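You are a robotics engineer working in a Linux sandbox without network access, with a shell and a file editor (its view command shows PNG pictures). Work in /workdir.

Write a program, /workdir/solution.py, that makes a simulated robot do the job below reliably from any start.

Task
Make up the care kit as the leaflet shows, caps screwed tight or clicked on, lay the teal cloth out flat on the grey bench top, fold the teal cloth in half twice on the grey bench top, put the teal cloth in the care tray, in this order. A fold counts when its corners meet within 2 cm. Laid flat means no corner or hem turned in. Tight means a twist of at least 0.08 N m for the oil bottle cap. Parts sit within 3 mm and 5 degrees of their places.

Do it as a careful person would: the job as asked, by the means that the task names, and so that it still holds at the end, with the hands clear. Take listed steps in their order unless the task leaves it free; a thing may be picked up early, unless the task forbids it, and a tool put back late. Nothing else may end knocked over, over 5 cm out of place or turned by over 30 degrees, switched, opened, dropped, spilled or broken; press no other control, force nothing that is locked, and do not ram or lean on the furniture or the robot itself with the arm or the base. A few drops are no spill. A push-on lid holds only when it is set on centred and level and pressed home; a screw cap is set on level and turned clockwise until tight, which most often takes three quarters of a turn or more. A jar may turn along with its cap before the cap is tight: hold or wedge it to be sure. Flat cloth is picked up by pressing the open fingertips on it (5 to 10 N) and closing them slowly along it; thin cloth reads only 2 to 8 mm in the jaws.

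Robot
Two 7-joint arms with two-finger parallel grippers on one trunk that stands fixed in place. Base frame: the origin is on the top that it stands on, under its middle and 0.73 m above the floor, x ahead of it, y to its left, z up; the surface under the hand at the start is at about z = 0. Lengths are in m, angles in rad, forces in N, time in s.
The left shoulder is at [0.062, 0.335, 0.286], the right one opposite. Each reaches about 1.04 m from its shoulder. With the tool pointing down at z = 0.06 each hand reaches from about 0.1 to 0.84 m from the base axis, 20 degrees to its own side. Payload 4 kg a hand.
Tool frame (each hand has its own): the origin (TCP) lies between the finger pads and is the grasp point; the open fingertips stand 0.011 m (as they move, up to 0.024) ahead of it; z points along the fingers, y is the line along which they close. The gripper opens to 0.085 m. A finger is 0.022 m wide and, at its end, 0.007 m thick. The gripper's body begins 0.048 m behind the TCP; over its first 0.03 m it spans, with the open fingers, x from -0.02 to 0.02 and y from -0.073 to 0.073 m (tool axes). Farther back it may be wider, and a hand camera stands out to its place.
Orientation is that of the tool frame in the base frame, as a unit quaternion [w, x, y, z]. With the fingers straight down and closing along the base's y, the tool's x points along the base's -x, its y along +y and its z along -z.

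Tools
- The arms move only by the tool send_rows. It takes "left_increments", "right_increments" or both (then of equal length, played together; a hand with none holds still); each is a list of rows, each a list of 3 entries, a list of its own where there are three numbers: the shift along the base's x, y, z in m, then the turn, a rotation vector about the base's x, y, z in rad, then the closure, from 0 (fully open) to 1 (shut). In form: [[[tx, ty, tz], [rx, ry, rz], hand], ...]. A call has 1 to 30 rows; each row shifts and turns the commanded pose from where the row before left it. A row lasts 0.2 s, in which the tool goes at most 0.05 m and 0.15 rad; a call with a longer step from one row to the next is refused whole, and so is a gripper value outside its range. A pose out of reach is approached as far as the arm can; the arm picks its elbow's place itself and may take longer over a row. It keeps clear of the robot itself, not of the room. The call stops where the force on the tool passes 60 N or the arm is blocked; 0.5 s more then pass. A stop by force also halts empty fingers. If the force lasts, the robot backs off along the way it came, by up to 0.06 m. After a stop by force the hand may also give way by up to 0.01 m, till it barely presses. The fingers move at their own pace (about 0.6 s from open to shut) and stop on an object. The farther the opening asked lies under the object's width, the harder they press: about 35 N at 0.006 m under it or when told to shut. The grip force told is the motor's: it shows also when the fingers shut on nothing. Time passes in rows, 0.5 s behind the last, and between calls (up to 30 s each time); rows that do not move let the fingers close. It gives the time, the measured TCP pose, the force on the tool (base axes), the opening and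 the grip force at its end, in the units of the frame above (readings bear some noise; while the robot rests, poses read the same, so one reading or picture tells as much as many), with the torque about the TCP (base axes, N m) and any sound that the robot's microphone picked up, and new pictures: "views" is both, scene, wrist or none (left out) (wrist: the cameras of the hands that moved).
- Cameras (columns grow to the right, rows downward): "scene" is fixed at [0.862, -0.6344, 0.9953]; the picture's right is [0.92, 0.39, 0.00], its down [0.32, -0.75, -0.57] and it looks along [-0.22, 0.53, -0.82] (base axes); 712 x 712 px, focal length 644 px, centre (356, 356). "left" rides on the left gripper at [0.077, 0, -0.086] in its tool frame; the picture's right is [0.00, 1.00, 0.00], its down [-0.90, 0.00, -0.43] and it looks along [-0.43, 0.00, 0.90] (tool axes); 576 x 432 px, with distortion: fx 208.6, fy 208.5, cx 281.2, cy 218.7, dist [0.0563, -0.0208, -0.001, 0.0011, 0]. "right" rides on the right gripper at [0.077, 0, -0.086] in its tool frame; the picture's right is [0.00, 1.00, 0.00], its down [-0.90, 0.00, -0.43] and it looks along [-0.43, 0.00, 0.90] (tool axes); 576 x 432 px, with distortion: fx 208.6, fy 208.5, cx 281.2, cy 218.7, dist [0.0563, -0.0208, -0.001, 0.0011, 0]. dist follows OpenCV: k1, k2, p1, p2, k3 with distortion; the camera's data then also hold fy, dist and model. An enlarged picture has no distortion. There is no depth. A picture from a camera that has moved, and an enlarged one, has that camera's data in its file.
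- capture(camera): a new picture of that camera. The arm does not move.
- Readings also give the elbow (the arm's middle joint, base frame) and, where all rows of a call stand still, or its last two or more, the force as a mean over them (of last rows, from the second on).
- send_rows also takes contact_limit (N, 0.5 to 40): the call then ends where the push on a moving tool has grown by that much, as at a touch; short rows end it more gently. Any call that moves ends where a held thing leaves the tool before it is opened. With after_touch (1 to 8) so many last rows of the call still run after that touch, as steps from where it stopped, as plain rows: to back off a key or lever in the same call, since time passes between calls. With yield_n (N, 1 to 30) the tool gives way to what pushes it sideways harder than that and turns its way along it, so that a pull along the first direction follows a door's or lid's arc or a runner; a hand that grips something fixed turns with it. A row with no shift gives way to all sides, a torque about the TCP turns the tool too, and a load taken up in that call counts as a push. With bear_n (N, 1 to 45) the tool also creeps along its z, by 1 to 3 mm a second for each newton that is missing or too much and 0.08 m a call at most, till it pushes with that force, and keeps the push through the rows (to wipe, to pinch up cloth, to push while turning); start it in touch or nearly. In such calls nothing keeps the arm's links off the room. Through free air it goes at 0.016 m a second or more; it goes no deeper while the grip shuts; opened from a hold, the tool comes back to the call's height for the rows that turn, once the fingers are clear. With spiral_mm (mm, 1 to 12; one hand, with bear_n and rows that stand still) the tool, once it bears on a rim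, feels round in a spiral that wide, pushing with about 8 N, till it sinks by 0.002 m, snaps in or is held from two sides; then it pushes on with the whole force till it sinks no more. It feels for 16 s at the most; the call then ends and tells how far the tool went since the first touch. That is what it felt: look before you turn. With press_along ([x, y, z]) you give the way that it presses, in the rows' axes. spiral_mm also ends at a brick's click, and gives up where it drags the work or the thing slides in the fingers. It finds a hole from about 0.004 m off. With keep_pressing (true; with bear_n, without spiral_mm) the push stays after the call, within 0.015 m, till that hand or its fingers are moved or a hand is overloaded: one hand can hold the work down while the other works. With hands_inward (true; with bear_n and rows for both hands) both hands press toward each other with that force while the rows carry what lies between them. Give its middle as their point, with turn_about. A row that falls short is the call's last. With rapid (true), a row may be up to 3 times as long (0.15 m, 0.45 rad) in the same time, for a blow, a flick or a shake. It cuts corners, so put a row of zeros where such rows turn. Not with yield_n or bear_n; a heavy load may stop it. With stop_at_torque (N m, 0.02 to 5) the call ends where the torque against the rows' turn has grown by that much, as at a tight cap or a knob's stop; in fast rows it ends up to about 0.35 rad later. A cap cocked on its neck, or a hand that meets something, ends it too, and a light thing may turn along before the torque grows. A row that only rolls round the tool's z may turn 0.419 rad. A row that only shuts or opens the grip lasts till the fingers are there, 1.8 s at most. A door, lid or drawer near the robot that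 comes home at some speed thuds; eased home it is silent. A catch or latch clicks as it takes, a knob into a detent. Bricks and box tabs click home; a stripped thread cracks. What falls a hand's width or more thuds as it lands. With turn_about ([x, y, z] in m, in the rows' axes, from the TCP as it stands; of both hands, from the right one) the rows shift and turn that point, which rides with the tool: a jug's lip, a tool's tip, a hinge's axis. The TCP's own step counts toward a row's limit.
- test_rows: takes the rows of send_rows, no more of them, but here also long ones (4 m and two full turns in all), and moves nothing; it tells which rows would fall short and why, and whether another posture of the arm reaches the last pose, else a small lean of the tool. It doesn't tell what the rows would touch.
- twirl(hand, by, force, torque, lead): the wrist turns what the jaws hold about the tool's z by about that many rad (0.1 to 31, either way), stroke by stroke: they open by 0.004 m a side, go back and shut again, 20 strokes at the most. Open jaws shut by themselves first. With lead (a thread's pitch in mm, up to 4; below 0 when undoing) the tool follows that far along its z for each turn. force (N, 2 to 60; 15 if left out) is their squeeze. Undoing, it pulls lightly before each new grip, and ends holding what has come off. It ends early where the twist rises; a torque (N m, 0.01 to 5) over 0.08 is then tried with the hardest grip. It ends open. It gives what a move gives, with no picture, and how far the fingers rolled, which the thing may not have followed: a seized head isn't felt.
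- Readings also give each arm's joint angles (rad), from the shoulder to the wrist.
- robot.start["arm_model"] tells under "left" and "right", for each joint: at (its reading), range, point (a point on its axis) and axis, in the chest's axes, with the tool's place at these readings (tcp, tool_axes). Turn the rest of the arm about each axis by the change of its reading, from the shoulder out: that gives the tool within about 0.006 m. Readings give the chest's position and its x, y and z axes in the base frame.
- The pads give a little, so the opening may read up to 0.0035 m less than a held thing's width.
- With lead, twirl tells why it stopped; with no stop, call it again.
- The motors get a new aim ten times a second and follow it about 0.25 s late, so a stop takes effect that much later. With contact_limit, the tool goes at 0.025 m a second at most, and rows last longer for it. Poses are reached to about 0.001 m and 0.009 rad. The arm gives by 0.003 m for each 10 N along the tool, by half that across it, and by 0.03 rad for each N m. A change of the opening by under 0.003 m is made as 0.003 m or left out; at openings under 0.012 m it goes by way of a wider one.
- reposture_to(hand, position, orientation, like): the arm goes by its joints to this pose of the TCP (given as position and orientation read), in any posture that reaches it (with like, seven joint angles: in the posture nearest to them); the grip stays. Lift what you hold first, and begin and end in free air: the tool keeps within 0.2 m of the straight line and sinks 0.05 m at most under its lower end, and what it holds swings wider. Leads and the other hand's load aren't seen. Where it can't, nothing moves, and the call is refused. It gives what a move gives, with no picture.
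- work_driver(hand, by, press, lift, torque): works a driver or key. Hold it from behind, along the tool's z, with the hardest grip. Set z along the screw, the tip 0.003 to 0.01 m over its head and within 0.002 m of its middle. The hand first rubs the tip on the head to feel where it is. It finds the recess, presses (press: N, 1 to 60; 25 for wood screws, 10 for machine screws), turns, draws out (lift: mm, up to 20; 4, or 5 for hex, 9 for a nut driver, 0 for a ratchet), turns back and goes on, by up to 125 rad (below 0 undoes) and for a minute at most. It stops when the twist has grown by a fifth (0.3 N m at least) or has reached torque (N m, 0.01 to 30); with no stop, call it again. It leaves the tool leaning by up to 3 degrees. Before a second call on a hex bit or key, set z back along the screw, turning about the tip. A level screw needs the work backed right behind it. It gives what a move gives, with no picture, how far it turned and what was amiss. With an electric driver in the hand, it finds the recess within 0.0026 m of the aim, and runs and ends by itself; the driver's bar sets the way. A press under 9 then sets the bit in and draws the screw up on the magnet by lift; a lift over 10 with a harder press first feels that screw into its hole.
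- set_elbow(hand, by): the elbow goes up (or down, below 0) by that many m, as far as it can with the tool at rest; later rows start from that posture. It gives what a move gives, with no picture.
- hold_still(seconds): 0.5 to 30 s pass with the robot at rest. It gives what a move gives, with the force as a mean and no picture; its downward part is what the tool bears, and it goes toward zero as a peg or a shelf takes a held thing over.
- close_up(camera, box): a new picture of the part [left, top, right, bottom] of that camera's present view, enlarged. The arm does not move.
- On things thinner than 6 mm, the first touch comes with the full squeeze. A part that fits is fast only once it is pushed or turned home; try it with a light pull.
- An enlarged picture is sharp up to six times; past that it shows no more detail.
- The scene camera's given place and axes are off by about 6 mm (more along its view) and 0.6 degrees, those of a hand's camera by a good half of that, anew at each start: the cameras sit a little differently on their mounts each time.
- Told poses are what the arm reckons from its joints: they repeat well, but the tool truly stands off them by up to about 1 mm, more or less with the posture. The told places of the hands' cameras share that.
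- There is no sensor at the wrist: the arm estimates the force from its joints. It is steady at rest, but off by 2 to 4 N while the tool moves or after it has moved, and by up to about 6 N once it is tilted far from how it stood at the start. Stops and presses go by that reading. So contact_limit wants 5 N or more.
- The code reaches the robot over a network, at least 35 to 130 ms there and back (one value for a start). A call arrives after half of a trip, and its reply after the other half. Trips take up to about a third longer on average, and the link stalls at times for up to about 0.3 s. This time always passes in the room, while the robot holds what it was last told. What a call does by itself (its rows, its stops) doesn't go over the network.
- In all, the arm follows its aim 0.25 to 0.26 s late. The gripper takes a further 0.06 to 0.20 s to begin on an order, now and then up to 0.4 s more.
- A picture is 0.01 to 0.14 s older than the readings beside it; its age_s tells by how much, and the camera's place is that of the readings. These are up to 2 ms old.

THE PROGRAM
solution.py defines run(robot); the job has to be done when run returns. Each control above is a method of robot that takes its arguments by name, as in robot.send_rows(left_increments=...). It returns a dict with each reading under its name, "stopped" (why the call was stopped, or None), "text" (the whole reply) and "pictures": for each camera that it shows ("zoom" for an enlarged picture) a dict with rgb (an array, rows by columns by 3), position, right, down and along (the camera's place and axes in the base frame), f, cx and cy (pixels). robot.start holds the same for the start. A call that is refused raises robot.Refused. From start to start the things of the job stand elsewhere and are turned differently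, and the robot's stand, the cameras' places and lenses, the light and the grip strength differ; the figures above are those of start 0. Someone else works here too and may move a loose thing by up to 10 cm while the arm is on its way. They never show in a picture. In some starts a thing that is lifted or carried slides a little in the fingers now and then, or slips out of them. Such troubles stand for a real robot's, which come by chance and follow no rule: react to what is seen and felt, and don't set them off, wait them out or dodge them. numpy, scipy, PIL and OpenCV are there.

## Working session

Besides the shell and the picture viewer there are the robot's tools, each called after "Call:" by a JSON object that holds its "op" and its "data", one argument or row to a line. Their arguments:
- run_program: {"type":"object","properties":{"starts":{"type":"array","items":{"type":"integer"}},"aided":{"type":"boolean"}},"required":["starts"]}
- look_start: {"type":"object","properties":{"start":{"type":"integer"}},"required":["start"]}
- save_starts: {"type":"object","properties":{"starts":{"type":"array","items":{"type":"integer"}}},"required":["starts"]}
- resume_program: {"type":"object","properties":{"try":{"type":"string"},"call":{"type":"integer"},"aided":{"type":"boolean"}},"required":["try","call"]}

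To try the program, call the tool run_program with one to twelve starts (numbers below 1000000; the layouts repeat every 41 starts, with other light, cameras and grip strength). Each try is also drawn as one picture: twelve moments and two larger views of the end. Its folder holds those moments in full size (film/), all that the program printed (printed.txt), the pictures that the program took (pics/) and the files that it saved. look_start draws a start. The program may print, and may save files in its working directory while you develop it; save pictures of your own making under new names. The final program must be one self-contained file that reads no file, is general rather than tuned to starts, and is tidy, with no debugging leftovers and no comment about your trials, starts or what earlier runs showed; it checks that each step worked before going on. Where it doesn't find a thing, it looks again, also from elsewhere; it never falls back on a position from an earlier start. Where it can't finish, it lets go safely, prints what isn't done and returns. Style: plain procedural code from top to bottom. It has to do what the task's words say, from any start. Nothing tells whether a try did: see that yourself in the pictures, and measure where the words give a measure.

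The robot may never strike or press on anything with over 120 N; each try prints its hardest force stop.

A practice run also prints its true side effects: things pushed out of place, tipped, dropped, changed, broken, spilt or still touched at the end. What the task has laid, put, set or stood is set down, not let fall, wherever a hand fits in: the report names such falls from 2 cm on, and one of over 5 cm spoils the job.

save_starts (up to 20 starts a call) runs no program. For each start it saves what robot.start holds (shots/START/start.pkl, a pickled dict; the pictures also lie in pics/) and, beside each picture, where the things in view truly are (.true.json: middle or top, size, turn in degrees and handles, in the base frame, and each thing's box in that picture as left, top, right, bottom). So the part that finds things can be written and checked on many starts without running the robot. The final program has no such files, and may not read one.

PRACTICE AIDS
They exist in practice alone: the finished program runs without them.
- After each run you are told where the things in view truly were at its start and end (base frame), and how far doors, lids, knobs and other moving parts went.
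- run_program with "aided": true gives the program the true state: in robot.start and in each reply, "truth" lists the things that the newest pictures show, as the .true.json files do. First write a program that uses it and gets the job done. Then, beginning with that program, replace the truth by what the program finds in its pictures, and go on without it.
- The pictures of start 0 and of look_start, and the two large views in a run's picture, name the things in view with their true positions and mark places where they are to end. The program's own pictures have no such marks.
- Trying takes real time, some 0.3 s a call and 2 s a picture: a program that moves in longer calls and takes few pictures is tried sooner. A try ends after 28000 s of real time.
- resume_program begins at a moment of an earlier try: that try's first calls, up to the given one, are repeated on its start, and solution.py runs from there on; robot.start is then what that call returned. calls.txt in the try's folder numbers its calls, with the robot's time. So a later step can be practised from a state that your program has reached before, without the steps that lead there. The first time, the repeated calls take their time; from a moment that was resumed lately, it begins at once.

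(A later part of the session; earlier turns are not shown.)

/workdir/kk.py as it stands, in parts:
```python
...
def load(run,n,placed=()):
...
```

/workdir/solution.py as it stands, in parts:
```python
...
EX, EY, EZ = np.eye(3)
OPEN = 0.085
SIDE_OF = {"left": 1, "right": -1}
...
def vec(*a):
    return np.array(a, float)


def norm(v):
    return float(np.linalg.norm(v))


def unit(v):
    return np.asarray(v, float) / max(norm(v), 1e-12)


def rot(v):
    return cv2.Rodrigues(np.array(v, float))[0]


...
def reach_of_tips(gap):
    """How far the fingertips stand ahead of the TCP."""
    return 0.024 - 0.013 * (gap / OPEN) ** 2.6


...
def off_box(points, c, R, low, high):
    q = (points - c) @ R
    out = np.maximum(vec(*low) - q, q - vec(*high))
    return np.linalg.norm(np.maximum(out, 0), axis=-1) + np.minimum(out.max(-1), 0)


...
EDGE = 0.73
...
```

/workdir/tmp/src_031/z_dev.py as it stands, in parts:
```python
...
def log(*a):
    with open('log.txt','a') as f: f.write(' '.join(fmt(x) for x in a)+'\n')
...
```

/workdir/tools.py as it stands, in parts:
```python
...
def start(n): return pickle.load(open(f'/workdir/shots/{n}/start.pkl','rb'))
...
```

View /workdir/tmp/m.png

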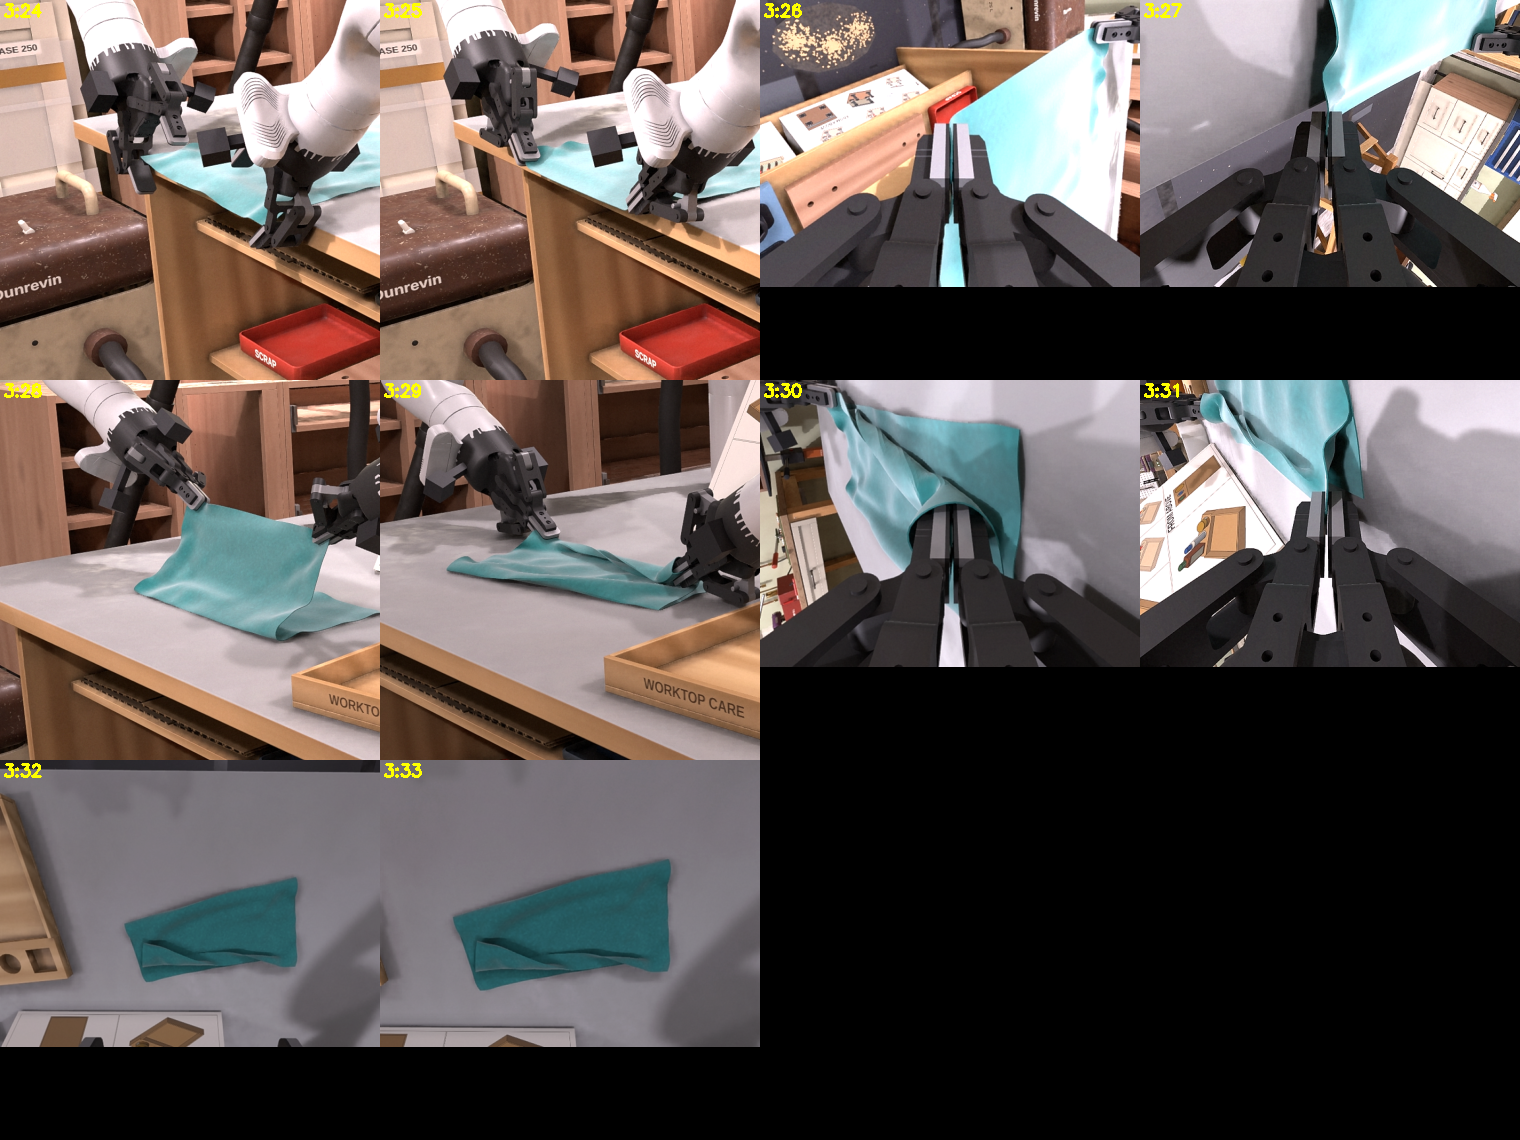

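```bash
cd /workdir && for s in $(ls -d runs/031_start* | sed 's/.*start//'); do echo == $s; awk '/^CLAMP/{p=1} /^TRUTH/{p=0} p' runs/031_start$s/log.txt | grep -E "mv |STAGE|^CLAMP|^FOLD" | sed -E 's/ e \[[^]]*\]//g; s/ F \[[^]]*\]//g' | cut -c1-210 | head -14; done 2>/dev/null | head -90; python3 - <<'E'
import pickle,glob
f=sorted(glob.glob('/workdir/shots/*/start.pkl'))[0]
d=pickle.load(open(f,'rb'))
for h in ('left','right'):
    print(h,[j['range'] for j in d['arm_model'][h]['joints']] if 'joints' in d['arm_model'][h] else d['arm_model'][h])
E
```

```text
== 0
CLAMP [0.767, -0.109, 0.006] 0.1218 [0.004, 0.0, 0.0312] [[0.74, 0.036, -0.036], [0.74, -0.255, -0.026]] ((0.6521 0.6597) (0.6917 0.6894) (0.6941 0.6918) (0.7014 0.6843)) True
  mv t=199.4 w=649 (l 34 [0.7642, 0.0483, -0.0093] gap 0.085 0.1 q7 0.229 ) (r 34 [0.7579, -0.2666, -0.0108] gap 0.0853 0.1 q7 -2.513 )
  mv t=200.8 w=654 (l 34 [0.7634, -0.0045, -0.009] gap 0.085 0.0 q7 0.15 ) (r 34 [0.7584, -0.214, -0.0108] gap 0.0853 0.0 q7 -2.534 )
STAGE under 25 ((741 36 -36) (740 -255 -26) (482 -252 3) (490 42 1)) (254 260 291 294 389 389)
  mv t=204.7 w=680 (l 15 [0.7691, 0.0286, 0.0242] gap 0.0 27.3 q7 0.161 ) (r 15 [0.7634, -0.2476, 0.0231] gap 0.0 28.3 q7 -2.569 )
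STAGE clamped 28 ((741 35 -37) (752 -253 -2) (482 -252 3) (490 42 1)) (254 270 290 294 389 395)
FOLD [0.5001, -0.1051, 0.009] True 0.0076
  mv t=208.9 w=696 (l 15 [0.6372, 0.031, 0.121] gap 0.0 27.2 q7 1.904 ) (r 15 [0.6316, -0.2462, 0.1194] gap 0.0 28.0 q7 -0.625 )
STAGE hang 31 ((739 34 -38) (741 -254 -21) (482 -252 3) (490 42 1)) (252 260 289 294 387 389)
  mv t=212.3 w=703 (l 14 [0.5036, 0.0317, 0.0278] gap 0.0 27.6 q7 2.625 ) (r 14 [0.498, -0.2424, 0.0272] gap 0.0 28.2 q7 0.899 )
STAGE laid 32 ((739 34 -38) (741 -254 -21) (482 -252 3) (490 42 1)) (252 260 289 294 387 389)
  mv t=215.2 w=713 (l 9 [0.5059, 0.0643, 0.1141] gap 0.0202 0.0 q7 2.658 ) (r 9 [0.4994, -0.2746, 0.1126] gap 0.0202 0.2 q7 0.742 )
  mv t=220.5 w=719 (l 23 [0.5216, -0.0298, 0.3443] gap 0.085 0.1 q7 -0.648 ) (r 23 [0.4201, -0.4524, 0.2794] gap 0.085 0.0 q7 0.438 )
== 1
CLAMP [0.7614, -0.1081, 0.006] 0.1218 [0.004, 0.0, 0.027] [[0.75, -0.254, -0.03], [0.745, 0.036, -0.025]] ((0.6353 0.6411) (0.6747 0.6705) (0.677 0.6728) (0.6841 0.6653)) True
  mv t=421.6 w=1496 (l 31 [0.746, 0.0107, -0.0031] gap 0.0853 0.1 q7 0.379 ) (r 31 [0.7425, -0.2295, -0.0048] gap 0.0853 0.1 q7 -2.283 ) hardest press of base, trunk or arm so far: 31 N
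  mv t=423.1 w=1499 (l 31 [0.744, -0.0019, -0.0068] gap 0.0853 0.1 q7 0.368 ) (r 31 [0.7429, -0.2158, -0.0048] gap 0.0856 1.1 q7 -2.292 ) hardest press of base, trunk or arm so far: 35 N
STAGE under 41 ((750 -249 -30) (745 36 -25) (475 40 1) (484 -250 1)) (268 271 285 290 388 400)
  mv t=427.4 w=1517 (l 14 [0.7612, 0.028, 0.0237] gap 0.0016 30.7 q7 0.363 ) (r 14 [0.7547, -0.2426, 0.0231] gap 0.0019 31.2 q7 -2.347 ) hardest press of base, trunk or arm so far: 35 N
STAGE clamped 44 ((752 -235 12) (744 26 12) (480 38 1) (487 -251 1)) (261 265 266 289 378 386)
FOLD [0.4945, -0.1032, 0.009] True 0.0076
  mv t=431.7 w=1538 (l 13 [0.6287, 0.032, 0.1172] gap 0.0016 30.2 q7 1.641 ) (r 13 [0.6249, -0.2431, 0.1197] gap 0.0016 30.5 q7 -0.86 ) hardest press of base, trunk or arm so far: 35 N
STAGE hang 47 ((626 -234 110) (630 33 99) (476 39 1) (487 -251 1)) (177 183 267 290 330 333)
  mv t=435.4 w=1557 (l 14 [0.4966, 0.0325, 0.0287] gap 0.0019 30.6 q7 2.239 ) (r 14 [0.4915, -0.2389, 0.0277] gap 0.0016 30.5 q7 0.272 ) hardest press of base, trunk or arm so far: 35 N
STAGE laid 48 ((494 -231 17) (513 27 20) (459 41 1) (474 -248 2)) (30 59 259 275 278 289)
  mv t=438.1 w=1569 (l 9 [0.4995, 0.0653, 0.1141] gap 0.02 0.0 q7 2.267 ) (r 9 [0.493, -0.2717, 0.1134] gap 0.0197 0.1 q7 0.197 ) hardest press of base, trunk or arm so far: 35 N
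  mv t=443.3 w=1575 (l 23 [0.5208, -0.0292, 0.3454] gap 0.0853 0.1 q7 -0.731 ) (r 23 [0.4188, -0.4505, 0.2797] gap 0.0853 0.0 q7 0.194 ) hardest press of base, trunk or arm so far: 35 N
CLAMP [0.7578, -0.0626, 0.006] 0.049 [0.004, 0.0, 0.0256] [[0.761, -0.008, 0.008], [0.748, 0.017, -0.028]] ((0.6302 0.6231) (0.6704 0.658) (0.6726 0.6602) (0.6825 0.6613)) True
== 10
== 12
== 13
CLAMP [0.7652, -0.1101, 0.006] 0.1226 [0.004, 0.0, 0.0277] [[0.76, -0.251, -0.031], [0.743, 0.033, -0.029]] ((0.6494 0.6593) (0.689 0.6888) (0.6911 0.6909) (0.6986 0.6831)) True
  mv t=330.3 w=1432 (l 33 [0.7583, 0.0351, -0.0072] gap 0.0852 0.1 q7 0.159 ) (r 33 [0.7559, -0.2556, -0.0059] gap 0.0852 0.0 q7 -2.545 ) hardest press of base, trunk or arm so far: 43 N
  mv t=331.5 w=1433 (l 33 [0.7587, -0.0054, -0.0062] gap 0.0852 0.1 q7 0.103 ) (r 33 [0.7567, -0.2171, -0.0049] gap 0.0852 0.0 q7 -2.566 ) hardest press of base, trunk or arm so far: 43 N
STAGE under 33 ((478 33 3) (484 -251 4) (760 -249 -30) (743 33 -29)) (267 278 283 284 386 400)
  mv t=335.4 w=1449 (l 14 [0.7655, 0.0276, 0.0246] gap 0.0 22.0 q7 0.11 ) (r 14 [0.7625, -0.2477, 0.0234] gap 0.0016 27.8 q7 -2.58 ) hardest press of base, trunk or arm so far: 43 N
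STAGE clamped 36 ((478 33 3) (484 -251 4) (751 -242 17) (743 33 -29)) (267 267 279 284 386 388)
FOLD [0.4982, -0.1068, 0.009] True -0.0025
  mv t=339.8 w=1468 (l 15 [0.6334, 0.0304, 0.1208] gap 0.0 21.7 q7 1.702 ) (r 15 [0.6301, -0.2475, 0.12] gap 0.0016 27.3 q7 -0.682 ) hardest press of base, trunk or arm so far: 43 N
STAGE hang 39 ((486 37 2) (484 -251 4) (631 -247 106) (754 -31 -25)) (179 278 281 288 335 349)
  mv t=343.4 w=1482 (l 14 [0.4999, 0.0302, 0.0279] gap 0.0 21.2 q7 2.323 ) (r 14 [0.4977, -0.244, 0.0275] gap 0.0012 28.0 q7 0.756 ) hardest press of base, trunk or arm so far: 43 N
STAGE laid 40 ((489 39 2) (468 -249 5) (508 -241 20) (737 -95 1)) (43 272 281 282 289 310)
  mv t=347.1 w=1494 (l 9 [0.5025, 0.0618, 0.1131] gap 0.0199 0.1 q7 2.36 ) (r 9 [0.4989, -0.2759, 0.1135] gap 0.0204 0.1 q7 0.609 ) hardest press of base, trunk or arm so far: 43 N
  mv t=353.1 w=1500 (l 23 [0.5214, -0.0956, 0.3446] gap 0.0848 0.0 q7 -0.775 ) (r 23 [0.4202, -0.4503, 0.2797] gap 0.0852 0.0 q7 0.361 ) hardest press of base, trunk or arm so far: 43 N
== 15
CLAMP [0.7603, -0.1081, 0.006] 0.1227 [0.004, 0.0, 0.0249] [[0.759, -0.254, -0.018], [0.755, 0.038, -0.027]] ((0.6392 0.6352) (0.6782 0.6647) (0.6803 0.6669) (0.6867 0.6599)) True
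  mv t=289.0 w=1172 (l 31 [0.7454, 0.0123, -0.005] gap 0.0851 0.0 q7 0.45 ) (r 31 [0.742, -0.2313, -0.0009] gap 0.0865 1.4 q7 -2.175 ) hardest press of base, trunk or arm so far: 47 N
  mv t=290.6 w=1178 (l 31 [0.745, -0.0005, -0.0046] gap 0.0851 0.0 q7 0.433 ) (r 31 [0.742, -0.2179, -0.0013] gap 0.0865 1.1 q7 -2.183 ) hardest press of base, trunk or arm so far: 47 N
STAGE under 33 ((474 -243 1) (759 -249 -18) (755 34 -27) (484 44 1)) (273 283 286 287 396 402)
  mv t=294.3 w=1194 (l 14 [0.7635, 0.0302, 0.0252] gap 0.0015 23.2 q7 0.415 ) (r 14 [0.7553, -0.2457, 0.0257] gap 0.0015 22.3 q7 -2.251 ) hardest press of base, trunk or arm so far: 47 N
STAGE clamped 36 ((476 -243 1) (759 -234 15) (766 26 21) (484 44 1)) (260 283 283 287 391 396)
FOLD [0.4934, -0.0996, 0.009] True 0.0076
  mv t=298.3 w=1212 (l 13 [0.6305, 0.0354, 0.121] gap 0.0015 23.0 q7 1.777 ) (r 13 [0.6229, -0.2427, 0.1217] gap 0.0015 22.9 q7 -0.635 ) hardest press of base, trunk or arm so far: 47 N
STAGE hang 39 ((476 -243 1) (623 -228 116) (630 29 120) (484 44 1)) (187 189 257 287 326 334)
  mv t=301.8 w=1229 (l 14 [0.4974, 0.0372, 0.0288] gap 0.0015 22.5 q7 2.429 ) (r 14 [0.4894, -0.2367, 0.0303] gap 0.0015 22.6 q7 0.857 ) hardest press of base, trunk or arm so far: 47 N
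STAGE laid 40 ((475 -244 1) (486 -226 19) (495 34 25) (470 44 1)) (28 36 260 271 280 288)
  mv t=304.6 w=1241 (l 9 [0.5009, 0.0701, 0.1149] gap 0.0196 0.0 q7 2.426 ) (r 9 [0.4898, -0.2688, 0.1133] gap 0.0205 0.1 q7 0.691 ) hardest press of base, trunk or arm so far: 47 N
  mv t=309.8 w=1248 (l 23 [0.5221, -0.0303, 0.3456] gap 0.0851 0.0 q7 -0.691 ) (r 23 [0.4211, -0.4499, 0.2791] gap 0.0851 0.1 q7 0.396 ) hardest press of base, trunk or arm so far: 47 N
CLAMP [0.7571, -0.0597, 0.006] 0.0517 [0.004, 0.0, 0.0228] [[0.762, -0.005, -0.015], [0.75, 0.016, -0.024]] ((0.6281 0.6235) (0.6679 0.6582) (0.6699 0.6602) (0.6796 0.6611)) True
== 2
CLAMP [0.76, -0.109, 0.006] 0.1216 [0.004, 0.0, 0.0242] [[0.751, -0.25, -0.026], [0.747, 0.039, -0.02]] ((0.6305 0.6456) (0.6766 0.6809) (0.6827 0.687) (0.6857 0.6761)) True
  mv t=191.8 w=691 (l 32 [0.745, 0.0308, 0.0001] gap 0.0853 0.0 q7 0.562 ) (r 32 [0.743, -0.2521, 0.0039] gap 0.0861 1.8 q7 -2.117 )
  mv t=193.6 w=697 (l 32 [0.7446, 0.006, 0.0008] gap 0.0853 0.1 q7 0.541 ) (r 32 [0.7432, -0.2269, 0.0026] gap 0.0861 1.5 q7 -2.119 )
STAGE under 24 ((476 42 1) (475 -244 1) (751 -250 -26) (747 39 -20)) (272 277 286 289 393 402)
  mv t=198.2 w=726 (l 14 [0.7602, 0.0291, 0.019] gap 0.0017 29.1 q7 0.529 ) (r 14 [0.756, -0.2491, 0.0198] gap 0.0017 28.4 q7 -2.21 )
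STAGE clamped 27 ((479 36 1) (487 -253 1) (753 -235 6) (759 26 16)) (261 267 281 289 385 390)
FOLD [0.4931, -0.1022, 0.009] True 0.0066
  mv t=202.0 w=749 (l 13 [0.6298, 0.0334, 0.1194] gap 0.0017 28.6 q7 1.723 ) (r 13 [0.6237, -0.244, 0.1176] gap 0.0017 29.1 q7 -0.574 )
STAGE hang 30 ((478 36 2) (486 -253 1) (624 -229 106) (630 30 116)) (175 190 259 289 320 338)
  mv t=205.5 w=772 (l 14 [0.4964, 0.0362, 0.0262] gap 0.0017 28.4 q7 2.389 ) (r 14 [0.4904, -0.2407, 0.0251] gap 0.0017 28.5 q7 1.031 )
STAGE laid 31 ((473 37 1) (476 -254 1) (493 -227 11) (498 34 23)) (33 33 261 265 290 291)
  mv t=208.3 w=793 (l 9 [0.4996, 0.0698, 0.113] gap 0.0195 0.0 q7 2.402 ) (r 9 [0.4915, -0.2737, 0.112] gap 0.0195 0.0 q7 0.873 )
  mv t=214.3 w=804 (l 23 [0.5205, -0.031, 0.3452] gap 0.0853 0.1 q7 -0.723 ) (r 23 [0.4206, -0.4493, 0.2791] gap 0.0853 0.1 q7 0.428 )
CLAMP [0.7517, -0.0594, 0.006] 0.0491 [0.004, 0.0, 0.0123] [[0.76, 0.02, -0.009], [0.768, -0.008, -0.009]] ((0.6109 0.6226) (0.6572 0.6627) (0.6618 0.6674) (0.6685 0.664)) True
== 3
CLAMP [0.7592, -0.1085, 0.006] 0.1236 [0.004, 0.0, 0.0242] [[0.763, -0.253, -0.008], [0.752, 0.037, -0.026]] ((0.6237 0.6516) (0.6699 0.6864) (0.676 0.6924) (0.6796 0.6807)) True
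  mv t=202.1 w=781 (l 32 [0.7447, 0.0375, 0.0027] gap 0.0851 0.4 q7 0.735 ) (r 32 [0.7427, -0.2519, 0.0022] gap 0.0851 0.6 q7 -2.131 )
  mv t=203.8 w=787 (l 32 [0.7444, 0.0099, 0.0023] gap 0.0851 0.1 q7 0.707 ) (r 32 [0.7423, -0.2277, 0.0034] gap 0.0868 3.4 q7 -2.122 )
STAGE under 25 ((471 -253 5) (763 -253 -8) (752 37 -26) (481 39 1)) (272 291 292 292 405 406)
  mv t=208.3 w=817 (l 14 [0.7555, 0.0308, 0.0179] gap 0.0088 34.4 q7 0.67 ) (r 14 [0.7531, -0.2472, 0.0166] gap 0.0016 34.8 q7 -2.211 )
STAGE clamped 28 ((472 -253 5) (762 -247 19) (750 27 8) (483 38 1)) (267 274 290 291 395 399)
FOLD [0.4922, -0.1055, 0.009] True 0.0066
  mv t=212.0 w=844 (l 13 [0.6273, 0.0345, 0.1187] gap 0.0076 34.8 q7 2.124 ) (r 13 [0.6239, -0.248, 0.1185] gap 0.0016 35.3 q7 -0.581 )
STAGE hang 31 ((468 -253 6) (624 -245 127) (631 27 108) (484 38 1)) (182 198 273 291 340 340)
  mv t=219.5 w=887 (l 52 [0.5074, 0.0347, 0.0387] gap 0.0016 34.8 q7 0.796 ) (r 52 [0.5033, -0.2469, 0.0388] gap 0.0016 34.7 q7 0.855 )
  mv t=225.3 w=934 (l 52 [0.4919, 0.0339, 0.0276] gap 0.0016 34.6 q7 -2.239 ) (r 52 [0.4894, -0.2452, 0.0268] gap 0.0016 34.8 q7 1.04 )
STAGE laid 32 ((476 -258 4) (481 -245 28) (490 23 18) (421 22 1)) (28 71 268 275 282 285)
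  mv t=228.1 w=962 (l 9 [0.4957, 0.0701, 0.1123] gap 0.0196 0.1 q7 -2.45 ) (r 9 [0.4924, -0.2812, 0.1128] gap 0.0196 0.0 q7 0.885 )
  mv t=233.9 w=974 (l 26 [0.5224, -0.0301, 0.3439] gap 0.0851 0.0 q7 -0.717 ) (r 26 [0.4216, -0.4512, 0.2794] gap 0.0851 0.1 q7 0.443 )
left {'at': [0.41382, 0.37455, 0.95278, 1.51879, -0.30718, 1.40551, -2.58518], 'range': [[-3.05433, 3.05433], [-2.19911, 2.19911], [-3.05433, 3.05433], [0.03491, 2.53073], [-3.05433, 3.05433], [-2.04204, 2.04204], [-3.05433, 3.05433]], 'point': [[0.06, 0.33, -0.1283], [0.0622, 0.3349, 0.0], [0.1352, 0.3098, 0.1958], [0.2086, 0.2735, 0.3897], [0.3862, 0.3768, 0.3538], [0.475, 0.4318, 0.3364], [0.4753, 0.4318, 0.169]], 'axis': [[0.0, 0.0, -1.0], [0.4022, 0.9156, 0.0], [0.335, -0.1472, 0.9306], [-0.4615, 0.8355, 0.2983], [0.8378, 0.521, -0.1634], [-0.5281, 0.8492, -0.0001], [0.001, 0.0006, -1.0]], 'slides': [False, False, False, False, False, False, False], 'tcp': [0.4754, 0.4319, 0.0269], 'tool_axes': [[-1.0, 0.0001, -0.001], [0.0001, 1.0, 0.0006], [0.001, 0.0006, -1.0]]}
right {'at': [0.78802, 0.39898, -0.02723, 1.51879, 0.01222, 1.22435, 2.32583], 'range': [[-3.05433, 3.05433], [-2.19911, 2.19911], [-3.05433, 3.05433], [0.03491, 2.53073], [-3.05433, 3.05433], [-2.04204, 2.04204], [-3.05433, 3.05433]], 'point': [[0.06, -0.33, -0.1283], [0.0638, -0.3338, 0.0], [0.126, -0.2803, 0.1939], [0.179, -0.218, 0.3878], [0.3085, -0.0707, 0.317], [0.3766, 0.002, 0.281], [0.3766, 0.002, 0.1136]], 'axis': [[0.0, 0.0, 1.0], [-0.7089, 0.7053, 0.0], [-0.274, -0.2755, -0.9214], [-0.7264, 0.6872, 0.0106], [-0.6437, -0.6856, 0.3399], [-0.7293, 0.6842, -0.001], [-0.0005, 0.0009, 1.0]], 'slides': [False, False, False, False, False, False, False], 'tcp': [0.3766, 0.0019, -0.0285], 'tool_axes': [[-1.0, -0.0014, -0.0005], [-0.0014, 1.0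, -0.0009], [0.0005, -0.0009, -1.0]]}
```

```bash
cd /workdir && for d in runs/029_* runs/030_* runs/031_* runs/032_* runs/019_*; do python3 - $d <<'E'
import sys,re
d=sys.argv[1]; last=0; L=open(d+'/log.txt').read().split('\n'); ctx=''
for i,l in enumerate(L):
    if not l.startswith('  ') : ctx=l[:70]
    m=re.search(r'hardest press of base, trunk or arm so far: (\d+)',l)
    if m and int(m.group(1))>last:
        last=int(m.group(1)); print(d[5:],last,'|',ctx,'|',re.sub(r' e \[[^]]*\]| gap [^F]*','',l)[:190])
E
done
```

```text
029_start1 45 | SMOOTH 0.0084 2 1 True |   mv t=470.6 w=2461 (l 18 [0.6841, -0.1447, 0.0336]F [1.8, -0.7, -0.8] q7 1.286 ) (r 18 [0.4253, -0.1521, 0.0295]F [-0.2, -0.6, 0.3] q7 -1.012 ) hardest press of base, trunk or arm so far: 4
029_start1 63 | SMOOTH 0.0084 2 1 True |   mv t=472.9 w=2470 (l 4 [0.6932, -0.1502, 0.0509]F [2.6, -2.7, -2.3] q7 1.279 OFF) (r 4 [0.4215, -0.1504, 0.0271]F [0.9, -1.1, 0.7] q7 -1.0 ) hardest press of base, trunk or arm so far: 63 
029_start12 42 | SMOOTH 0.0265 2 1 True |   mv t=182.7 w=877 (l 6 [0.6686, -0.2029, 0.0334]F [-1.4, 1.9, 3.4] q7 1.379 ) (r 6 [0.392, -0.1965, 0.027]F [2.2, -1.3, 3.2] q7 -0.538 ) hardest press of base, trunk or arm so far: 42 N
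029_start12 43 | SMOOTH 0.0176 2 1 True |   mv t=194.8 w=909 (l 5 [0.6656, -0.2025, 0.0315]F [-2.3, 1.5, 1.8] q7 1.389 ) (r 5 [0.3883, -0.1971, 0.0271]F [2.4, -1.0, 3.0] q7 -0.529 ) hardest press of base, trunk or arm so far: 43 N
029_start6 31 | SMOOTH 0.016 3 2 True |   mv t=148.2 w=678 (l 5 [0.72, -0.1478, 0.0257]F [-1.4, 2.2, 0.4] q7 1.264 ) (r 5 [0.4532, -0.1829, 0.0268]F [5.1, 0.5, 4.2] q7 -0.728 ) hardest press of base, trunk or arm so far: 31 N
029_start6 40 | SMOOTH 0.0142 2 1 True |   mv t=260.3 w=951 (l 5 [0.6822, -0.178, 0.0257]F [0.2, 3.0, 0.5] q7 1.321 ) (r 5 [0.4096, -0.1808, 0.0268]F [3.2, -1.9, 2.6] q7 -0.908 ) hardest press of base, trunk or arm so far: 40 N
031_start1 31 | SMOOTH 0.0111 3 2 True |   mv t=288.8 w=1150 (l 5 [0.6881, -0.1399, 0.0258]F [0.6, -1.3, 0.7] q7 1.185 ) (r 5 [0.4154, -0.163, 0.027]F [1.8, -0.8, 4.5] q7 -0.813 ) hardest press of base, trunk or arm so far: 31 N
031_start1 35 | CLAMP [0.7614, -0.1081, 0.006] 0.1218 [0.004, 0.0, 0.027] [[0.75, -0.2 |   mv t=423.1 w=1499 (l 31 [0.744, -0.0019, -0.0068]F [3.1, -0.6, 0.4] q7 0.368 ) (r 31 [0.7429, -0.2158, -0.0048]F [7.8, -4.7, 4.3] q7 -2.292 ) hardest press of base, trunk or arm so far: 35
031_start13 43 | SMOOTH 0.0086 3 2 True |   mv t=302.5 w=1372 (l 4 [0.6854, -0.1993, 0.0307]F [-0.7, 0.1, 1.7] q7 1.147 ) (r 4 [0.4106, -0.2316, 0.0271]F [0.1, -0.1, 3.2] q7 -0.834 ) hardest press of base, trunk or arm so far: 43 N
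031_start15 47 | SMOOTH 0.023 3 2 True |   mv t=214.9 w=1010 (l 6 [0.7042, -0.1587, 0.0265]F [-4.6, 0.8, 4.6] q7 1.311 ) (r 6 [0.4309, -0.1706, 0.0272]F [4.6, 0.8, 4.6] q7 -0.911 ) hardest press of base, trunk or arm so far: 47 N
032_start1 49 | SMOOTH 0.0112 3 2 True |   mv t=154.7 w=489 (l 4 [0.7053, -0.1485, 0.0272]F [3.1, -0.1, -0.3] q7 1.265 ) (r 4 [0.4308, -0.1674, 0.0272]F [1.8, -0.4, 3.6] q7 -0.815 ) hardest press of base, trunk or arm so far: 49 N
032_start13 33 | SMOOTH 0.0088 3 2 True |   mv t=523.6 w=1379 (l 4 [0.6843, -0.1951, 0.032]F [-1.4, 0.8, 0.5] q7 1.267 ) (r 4 [0.4073, -0.2194, 0.0272]F [-0.2, -0.7, 1.9] q7 -1.283 ) hardest press of base, trunk or arm so far: 33 N
032_start13 49 | SMOOTH 0.015 3 2 True |   mv t=594.5 w=1573 (l 5 [0.6792, -0.2065, 0.0319]F [-2.2, -0.1, 0.6] q7 1.15 ) (r 5 [0.4046, -0.2324, 0.027]F [2.0, -1.6, 5.2] q7 -1.145 ) hardest press of base, trunk or arm so far: 49 N
032_start15 31 | SMOOTH 0.0174 2 1 True |   mv t=165.5 w=600 (l 5 [0.6715, -0.1687, 0.0264]F [-4.0, 0.1, 3.5] q7 1.37 ) (r 5 [0.3999, -0.1607, 0.0271]F [2.7, -0.4, 6.0] q7 -0.841 ) hardest press of base, trunk or arm so far: 31 N
032_start8 62 | SLIDE -89.3446 [0.6488, -0.1986, 0.0] [0.5455, -0.138, 0.0] ((True 0.3 |   mv t=346.1 w=948 (l 27 [0.6557, -0.1126, 0.0337]F [-0.7, 0.2, -0.5] q7 -1.517 OFF) (r 27 [0.5371, -0.2366, 0.014]F [2.2, -2.4, 1.6] q7 1.304 OFF) hardest press of base, trunk or arm so far
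```

```bash
cd /workdir && cat runs/032_start1/printed.txt | tail -20; sed -n 1,5p runs/032_start1/calls.txt | cut -c1-300; sed -n '/^def hand_points/,/^def calibrate_left/p' src/bb_kit.py
```

```text
1 3.0 s send_rows
2 4.5 s send_rows
3 4.5 s close_up
4 7.3 s send_rows
5 7.3 s close_up
def hand_points(gap):
    """Points on the fingers, the gripper's body, its camera and the wrist, in the tool's frame."""
    tip, half = reach_of_tips(gap), gap / 2
    fingers = [(x, s * (half + y), tip - back)
               for back, wide, thick in ((0, 0.011, 0.007), (0.012, 0.011, 0.012), (0.024, 0.011, 0.014), (0.036, 0.014, 0.024),
                                         (0.048, 0.02, 0.034))
               for x in (-wide, 0, wide) for y in (0, thick) for s in (-1, 1)]
    body = [(x, y, z) for x in (-0.02, 0.02) for y in np.linspace(-0.073, 0.073, 9) for z in (-0.048, -0.075)]
    camera = block((55, 80, 102), (-17, 17), (-73, -110)), block((50, 78), (-48, -16, 16, 48), (-130, -170))
    wrist = rings((-80, 43), (-130, 47), (-190, 48), (-250, 48), (-320, 60))[::4]
    return np.vstack([fingers, body, *camera, wrist])


def off_box(points, c, R, low, high):
    q = (points - c) @ R
    out = np.maximum(vec(*low) - q, q - vec(*high))
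    return np.linalg.norm(np.maximum(out, 0), axis=-1) + np.minimum(out.max(-1), 0)


def room(points, but=()):
    """The least distance from these points to anything that stands on the bench or beside it."""
    level = np.eye(3)
    boxes = [(0 * EZ, level, (0, 0.4, 0), (0.367, 0.77, 0.062)), (0 * EZ, level, (0, 0.42, 0), (0.345, 0.75, 0.13)),
             (vec(0.358, 0, 0), rot(-0.63 * EY), (-0.1, -0.11, 0), (0, 0.38, 0.34)),
             (0 * EZ, level, (0.69, 0.65, 0.28), (0.9, 0.9, 0.34))]
    if "board" in S and "board" not in but:
        boxes.append((*S["board"], (-0.125, -0.065, 0), (0.125, 0.065, 0.008)))
    if "tray" not in but:
        boxes += [(*S["tray"], low / 1000, high / 1000) for low, high in (
            (vec(-99, 59, 0), vec(99, 135, 24.4)), (vec(-99, -135, 0), vec(99, 59, 6)), (vec(-99, -135, 0), vec(-93, 59, 30)),
            (vec(93, -135, 0), vec(99, 59, 30)), (vec(-99, -135, 0), vec(99, -129, 30)))]
    gaps = [off_box(points, *box).min() for box in boxes] + [points[..., 2].min() + 0.004 * ("bench" in but)]
    for name, (c, R) in S["things"].items():
        if name not in but:
            q, r = (points - c) @ R, RADIUS[name]
            if name != OIL:
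                q = np.stack([np.hypot(q[..., 0], q[..., 1]), 0 * q[..., 0], q[..., 2]], -1)
            gaps.append(off_box(q, 0 * EZ, level, (-r, -r, 0), (r, r, HEIGHT[name])).min())
    return min(gaps)


def strain(h, p, R):
    """0 for a pose that is easy to reach, 1 at the edge of the reach."""
    span = arm_span(h, p, R)
    return max(0, (span - 0.66) / 0.055, (0.36 - span) / 0.07) ** 2


def travel(p, R, gap=None):
    """Takes the left hand to a pose by the lowest way that passes clear, going round things while it carries a part."""
    start, R0, load = S["left"]["aim"], S["left"]["aim_R"], S["held"]
    points, stops = hand_points(max(S["left"]["gap"], gap or 0)), []
    if load:
        points = np.vstack([points, S["grip"][0] + np.vstack(PIECES[load])[::3] @ S["grip"][1].T])
        stops = [c + far * heading(a) for c, far in ((p, 0.08), ((start + p) / 2, 0.09)) for a in np.arange(8) * np.pi / 4]
        stops = [q for q in stops if 0.41 < q[0] < 0.68 and (in_compartment(q) or S["tray"][0][1] < q[1] < 0.66)]
    turning, ways = 0.3 * roll_along("left", [(p, R)])[1][0], []
    for z, stop, turn_at in itertools.product(np.arange(min(start[2], p[2]), 0.33, 0.012), [p] + stops, (1, 3)):
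        high = max(z, p[2])
        corners = np.array([start, at(start, max(z, start[2])), at(stop, high if stop is p else z), at(stop, high), at(p, high), p])
        lengths = np.linalg.norm(np.diff(corners, axis=0), axis=1)
        lengths[turn_at] = max(lengths[turn_at], turning)
        ways.append((lengths @ (corners[1:, 2] + corners[:-1, 2]), corners[1:], [R0] * turn_at + [R] * (5 - turn_at)))
    for _, corners, axes in sorted(ways, key=lambda way: way[0]):
        legs = [{"left": (q, leaned("left", q, A) if q[2] > p[2] else A, gap), "speed": 0.18} for q, A in zip(corners, axes)]
        swept = rows_for(legs[:1] + [dict(leg, speed=0.08) for leg in legs[1:4]])["left"][len(rows_for(legs[:1])["left"]) - 1:]
        if room(np.array([q + points @ A.T for q, A, _ in swept]), [load]) > 0.011:
            break
    trace("WAY", corners[:4])
    return done(move(*[part for leg in legs for part in (leg, {})][:-1]))


# ---------------------------------------------------------------- looking for the parts

def look_round(h, centre, stations, radius):
    """Pictures of a spot from places round it, taken in the order that suits the wrist."""
    if abs(wrap(yaw_of(S[h]["R"]) - stations[-1][3])) < abs(wrap(yaw_of(S[h]["R"]) - stations[0][3])):
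        stations = stations[::-1]
    views = []
    if S[h]["p"][2] < 0.2:
        go(h, at(S[h]["p"], 0.22), down(yaw_of(S[h]["R"])) if S[h]["p"][2] > 0.12 else None)
    for x, y, z, yaw in stations:
        p = hand_for_eye(h, centre + vec(x, y, z), down(yaw))
        go(h, p, leaned(h, p, down(yaw)), None if S["held"] else OPEN)
        views.append(snap(h, centre, radius, 0.0))
    return views


def look_over_goods(shift):
    stations = ((-0.1, 0, 0.4, 0), (-0.02, 0.15, 0.4, -np.pi / 2), (0.07, 0, 0.4, -np.pi), (-0.02, -0.16, 0.4, -1.5 * np.pi))
    return look_round("left", GOODS + shift * EY, stations, 0.28)


def calibrate_left():
```

```bash
cd /workdir && cat mockf.py | head -60; cat > tmp/el.py <<'E'
import sys; sys.path.insert(0,'/workdir')
import numpy as np
exec(open('/workdir/solution.py').read())
def pose(h,p,slant,roll,gap,lean,yawin=0):
    out = SIDE_OF[h] * EY
    z, up = -out * np.sin(slant) - EZ * np.cos(slant), EZ * np.sin(slant) - out * np.cos(slant)
    x = EX * np.cos(roll) + up * np.sin(roll)
    R = rot(EZ*yawin*SIDE_OF[h])@rot(-lean*EY) @ np.column_stack([x, np.cross(z, x), z])
    return p + np.sign(R[2, 1]) * R[:, 1] * gap / 2 - reach_of_tips(gap) * R[:, 2], R, gap
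def elbow(p,R):
    s=vec(.0622,.3349,.286); w=p-.3095*R[:,2]; d=norm(w-s); u=(w-s)/d
    a=(d*d+.4208**2-.3144**2)/2/d; hh=np.sqrt(max(0,.4208**2-a*a)); n=unit(EZ-u*u[2]); e=s+a*u+hh*n
    v=unit(e-s); q=vec(.164,0,.265); q[1]=s[1]+v[1]/v[0]*(.164-s[0])
    return d,e,norm(np.cross(q-s,v))
def dense(gap):
    tip, half = reach_of_tips(gap), gap / 2
    return np.array([(x,s*(half+y),tip-b) for b,w,t in [(b,.011 if b<.044 else .0195,np.interp(b,(0,.012,.024,.036,.048),(.007,.012,.014,.024,.034))) for b in np.arange(0,.085,.004)] for x in (-w,w) for y in (0,t) for s in (-1,1)])
for x,slant,lean,yw,deep in [(.757,.85,.25,0,.037),(.757,.9,.08,0,.037),(.757,.85,.08,0,.037),(.757,.7,.08,0,.037),(.757,.7,.12,0,.037),(.759,.7,.14,0,.037),(.76,.7,.16,0,.037),(.76,.6,.16,0,.037),(.76,.75,.16,0,.037),(.76,.85,.16,0,.037),(.76,.85,0,.16,.037),(.76,.7,0,.2,.037),(.76,.7,.3,-.15,.037),(.76,.7,-.15,.35,.037)]:
    for y in (.037,):
        p,R,g=pose('left',vec(x,y,.003-deep),slant,.05,OPEN,lean,yw)
        d,e,c=elbow(p,R)
        pts=p+dense(OPEN)@R.T
        print(x,slant,lean,yw,'span %.3f'%d,e.round(3),'clear %.4f'%c,'edge %.4f'%off_box(pts,0*EZ,np.eye(3),(0,-1,-.03),(EDGE,1,0)).min())
E
python3 tmp/el.py
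```

```text
import sys,os,glob,numpy as np,time
from mock import *
Mock.set_elbow=lambda s,**o: dict(s.r)
src=open('/workdir/solution.py').read()
os.makedirs('tmp/mock',exist_ok=True); os.system('rm -f tmp/mock/*'); os.chdir('tmp/mock')
G={}; exec(compile(src,'solution.py','exec'),G)
S=G['S']; vec=G['vec']
pics=[f for f in sorted(glob.glob('/workdir/runs/026_start7/v*.pkl')) if pickle.load(open(f,'rb'))['camera']!='scene'][7:]
robot=Mock(9,pics); G['dev_begin'](robot)
S['tray']=(vec(float(sys.argv[2]),float(sys.argv[3]),0),G['rot'](vec(0,0,float(sys.argv[1]))))
S['things']={n:G['seat_of'](n) for n in G['NAMES']}
S['left']['white']=np.array([120,120,120.]); S['trailing']=G['EY']
v=G['snap']('left',vec(.5,0,0),.3,0.0); G['set_white']([v]); robot.k=0
S['sid']=7
for a in sys.argv[4:]: k,x=a.split('='); G['T'][k]=float(x)
t=time.time()
def rect(c,a,b,yaw):
    K=[c+G['rot'](vec(0,0,yaw))@vec(x*a/2,y*b/2,0) for x,y in((1,1),(-1,1),(-1,-1),(1,-1))]
    return np.vstack([np.linspace(p,q,int(np.linalg.norm(q-p)*1000),endpoint=False) for p,q in zip(K,K[1:]+K[:1])])
m=G['free_middle'](); EX,EY,EZ=np.eye(3); y=m[1]; o=G['T']['over']-.035
G['TRUTH'].setdefault('teal cloth',dict(own_corners=[[.77,0,-.01]]*4,lies_open=1,top_z=0))
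seq=[rect(vec(.619+o,y-.06,0),.293,.293,.01),rect(vec(.548,y-.06,0),.148,.293,.02),rect(vec(.546,y,0),.293,.148,.02),rect(vec(.619+o,y,0),.293,.148,.02),rect(vec(.548,y,0),.148,.148,.02),rect(vec(.691+o,y,0),.148,.148,.02),rect(vec(.58,.29,0),.148,.148,.02)]
look=G['look_at_cloth']
def fake(*a):
    look(); return seq.pop(0)
G['look_at_cloth']=fake
G['chain'](rect(m,.293,.293,0.05)); print(time.time()-t)
os.system('grep -E "^(SLIDE|CLAMP|FOLD |STOW|WAYSIN)" log.txt | cut -c1-300')
0.757 0.85 0.25 0 span 0.644 [0.461 0.281 0.409] clear 0.0502 edge -0.0012
0.757 0.9 0.08 0 span 0.684 [0.473 0.29  0.367] clear 0.0402 edge 0.0047
0.757 0.85 0.08 0 span 0.683 [0.47  0.283 0.374] clear 0.0420 edge 0.0047
0.757 0.7 0.08 0 span 0.684 [0.463 0.261 0.39 ] clear 0.0460 edge 0.0047
0.757 0.7 0.12 0 span 0.673 [0.46  0.26  0.402] clear 0.0488 edge 0.0033
0.759 0.7 0.14 0 span 0.670 [0.459 0.26  0.405] clear 0.0495 edge 0.0047
0.76 0.7 0.16 0 span 0.666 [0.458 0.26  0.409] clear 0.0504 edge 0.0048
0.76 0.6 0.16 0 span 0.668 [0.452 0.244 0.416] clear 0.0523 edge 0.0048
0.76 0.75 0.16 0 span 0.666 [0.461 0.268 0.404] clear 0.0491 edge 0.0048
0.76 0.85 0.16 0 span 0.667 [0.467 0.283 0.39 ] clear 0.0458 edge 0.0048
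0.76 0.85 0 0.16 span 0.672 [0.467 0.281 0.387] clear 0.0451 edge -0.0013
0.76 0.7 0 0.2 span 0.675 [0.459 0.258 0.402] clear 0.0487 edge -0.0014
0.76 0.7 0.3 -0.15 span 0.655 [0.457 0.265 0.414] clear 0.0516 edge 0.0048
0.76 0.7 -0.15 0.35 span 0.687 [0.465 0.263 0.386] clear 0.0449 edge -0.0056
```

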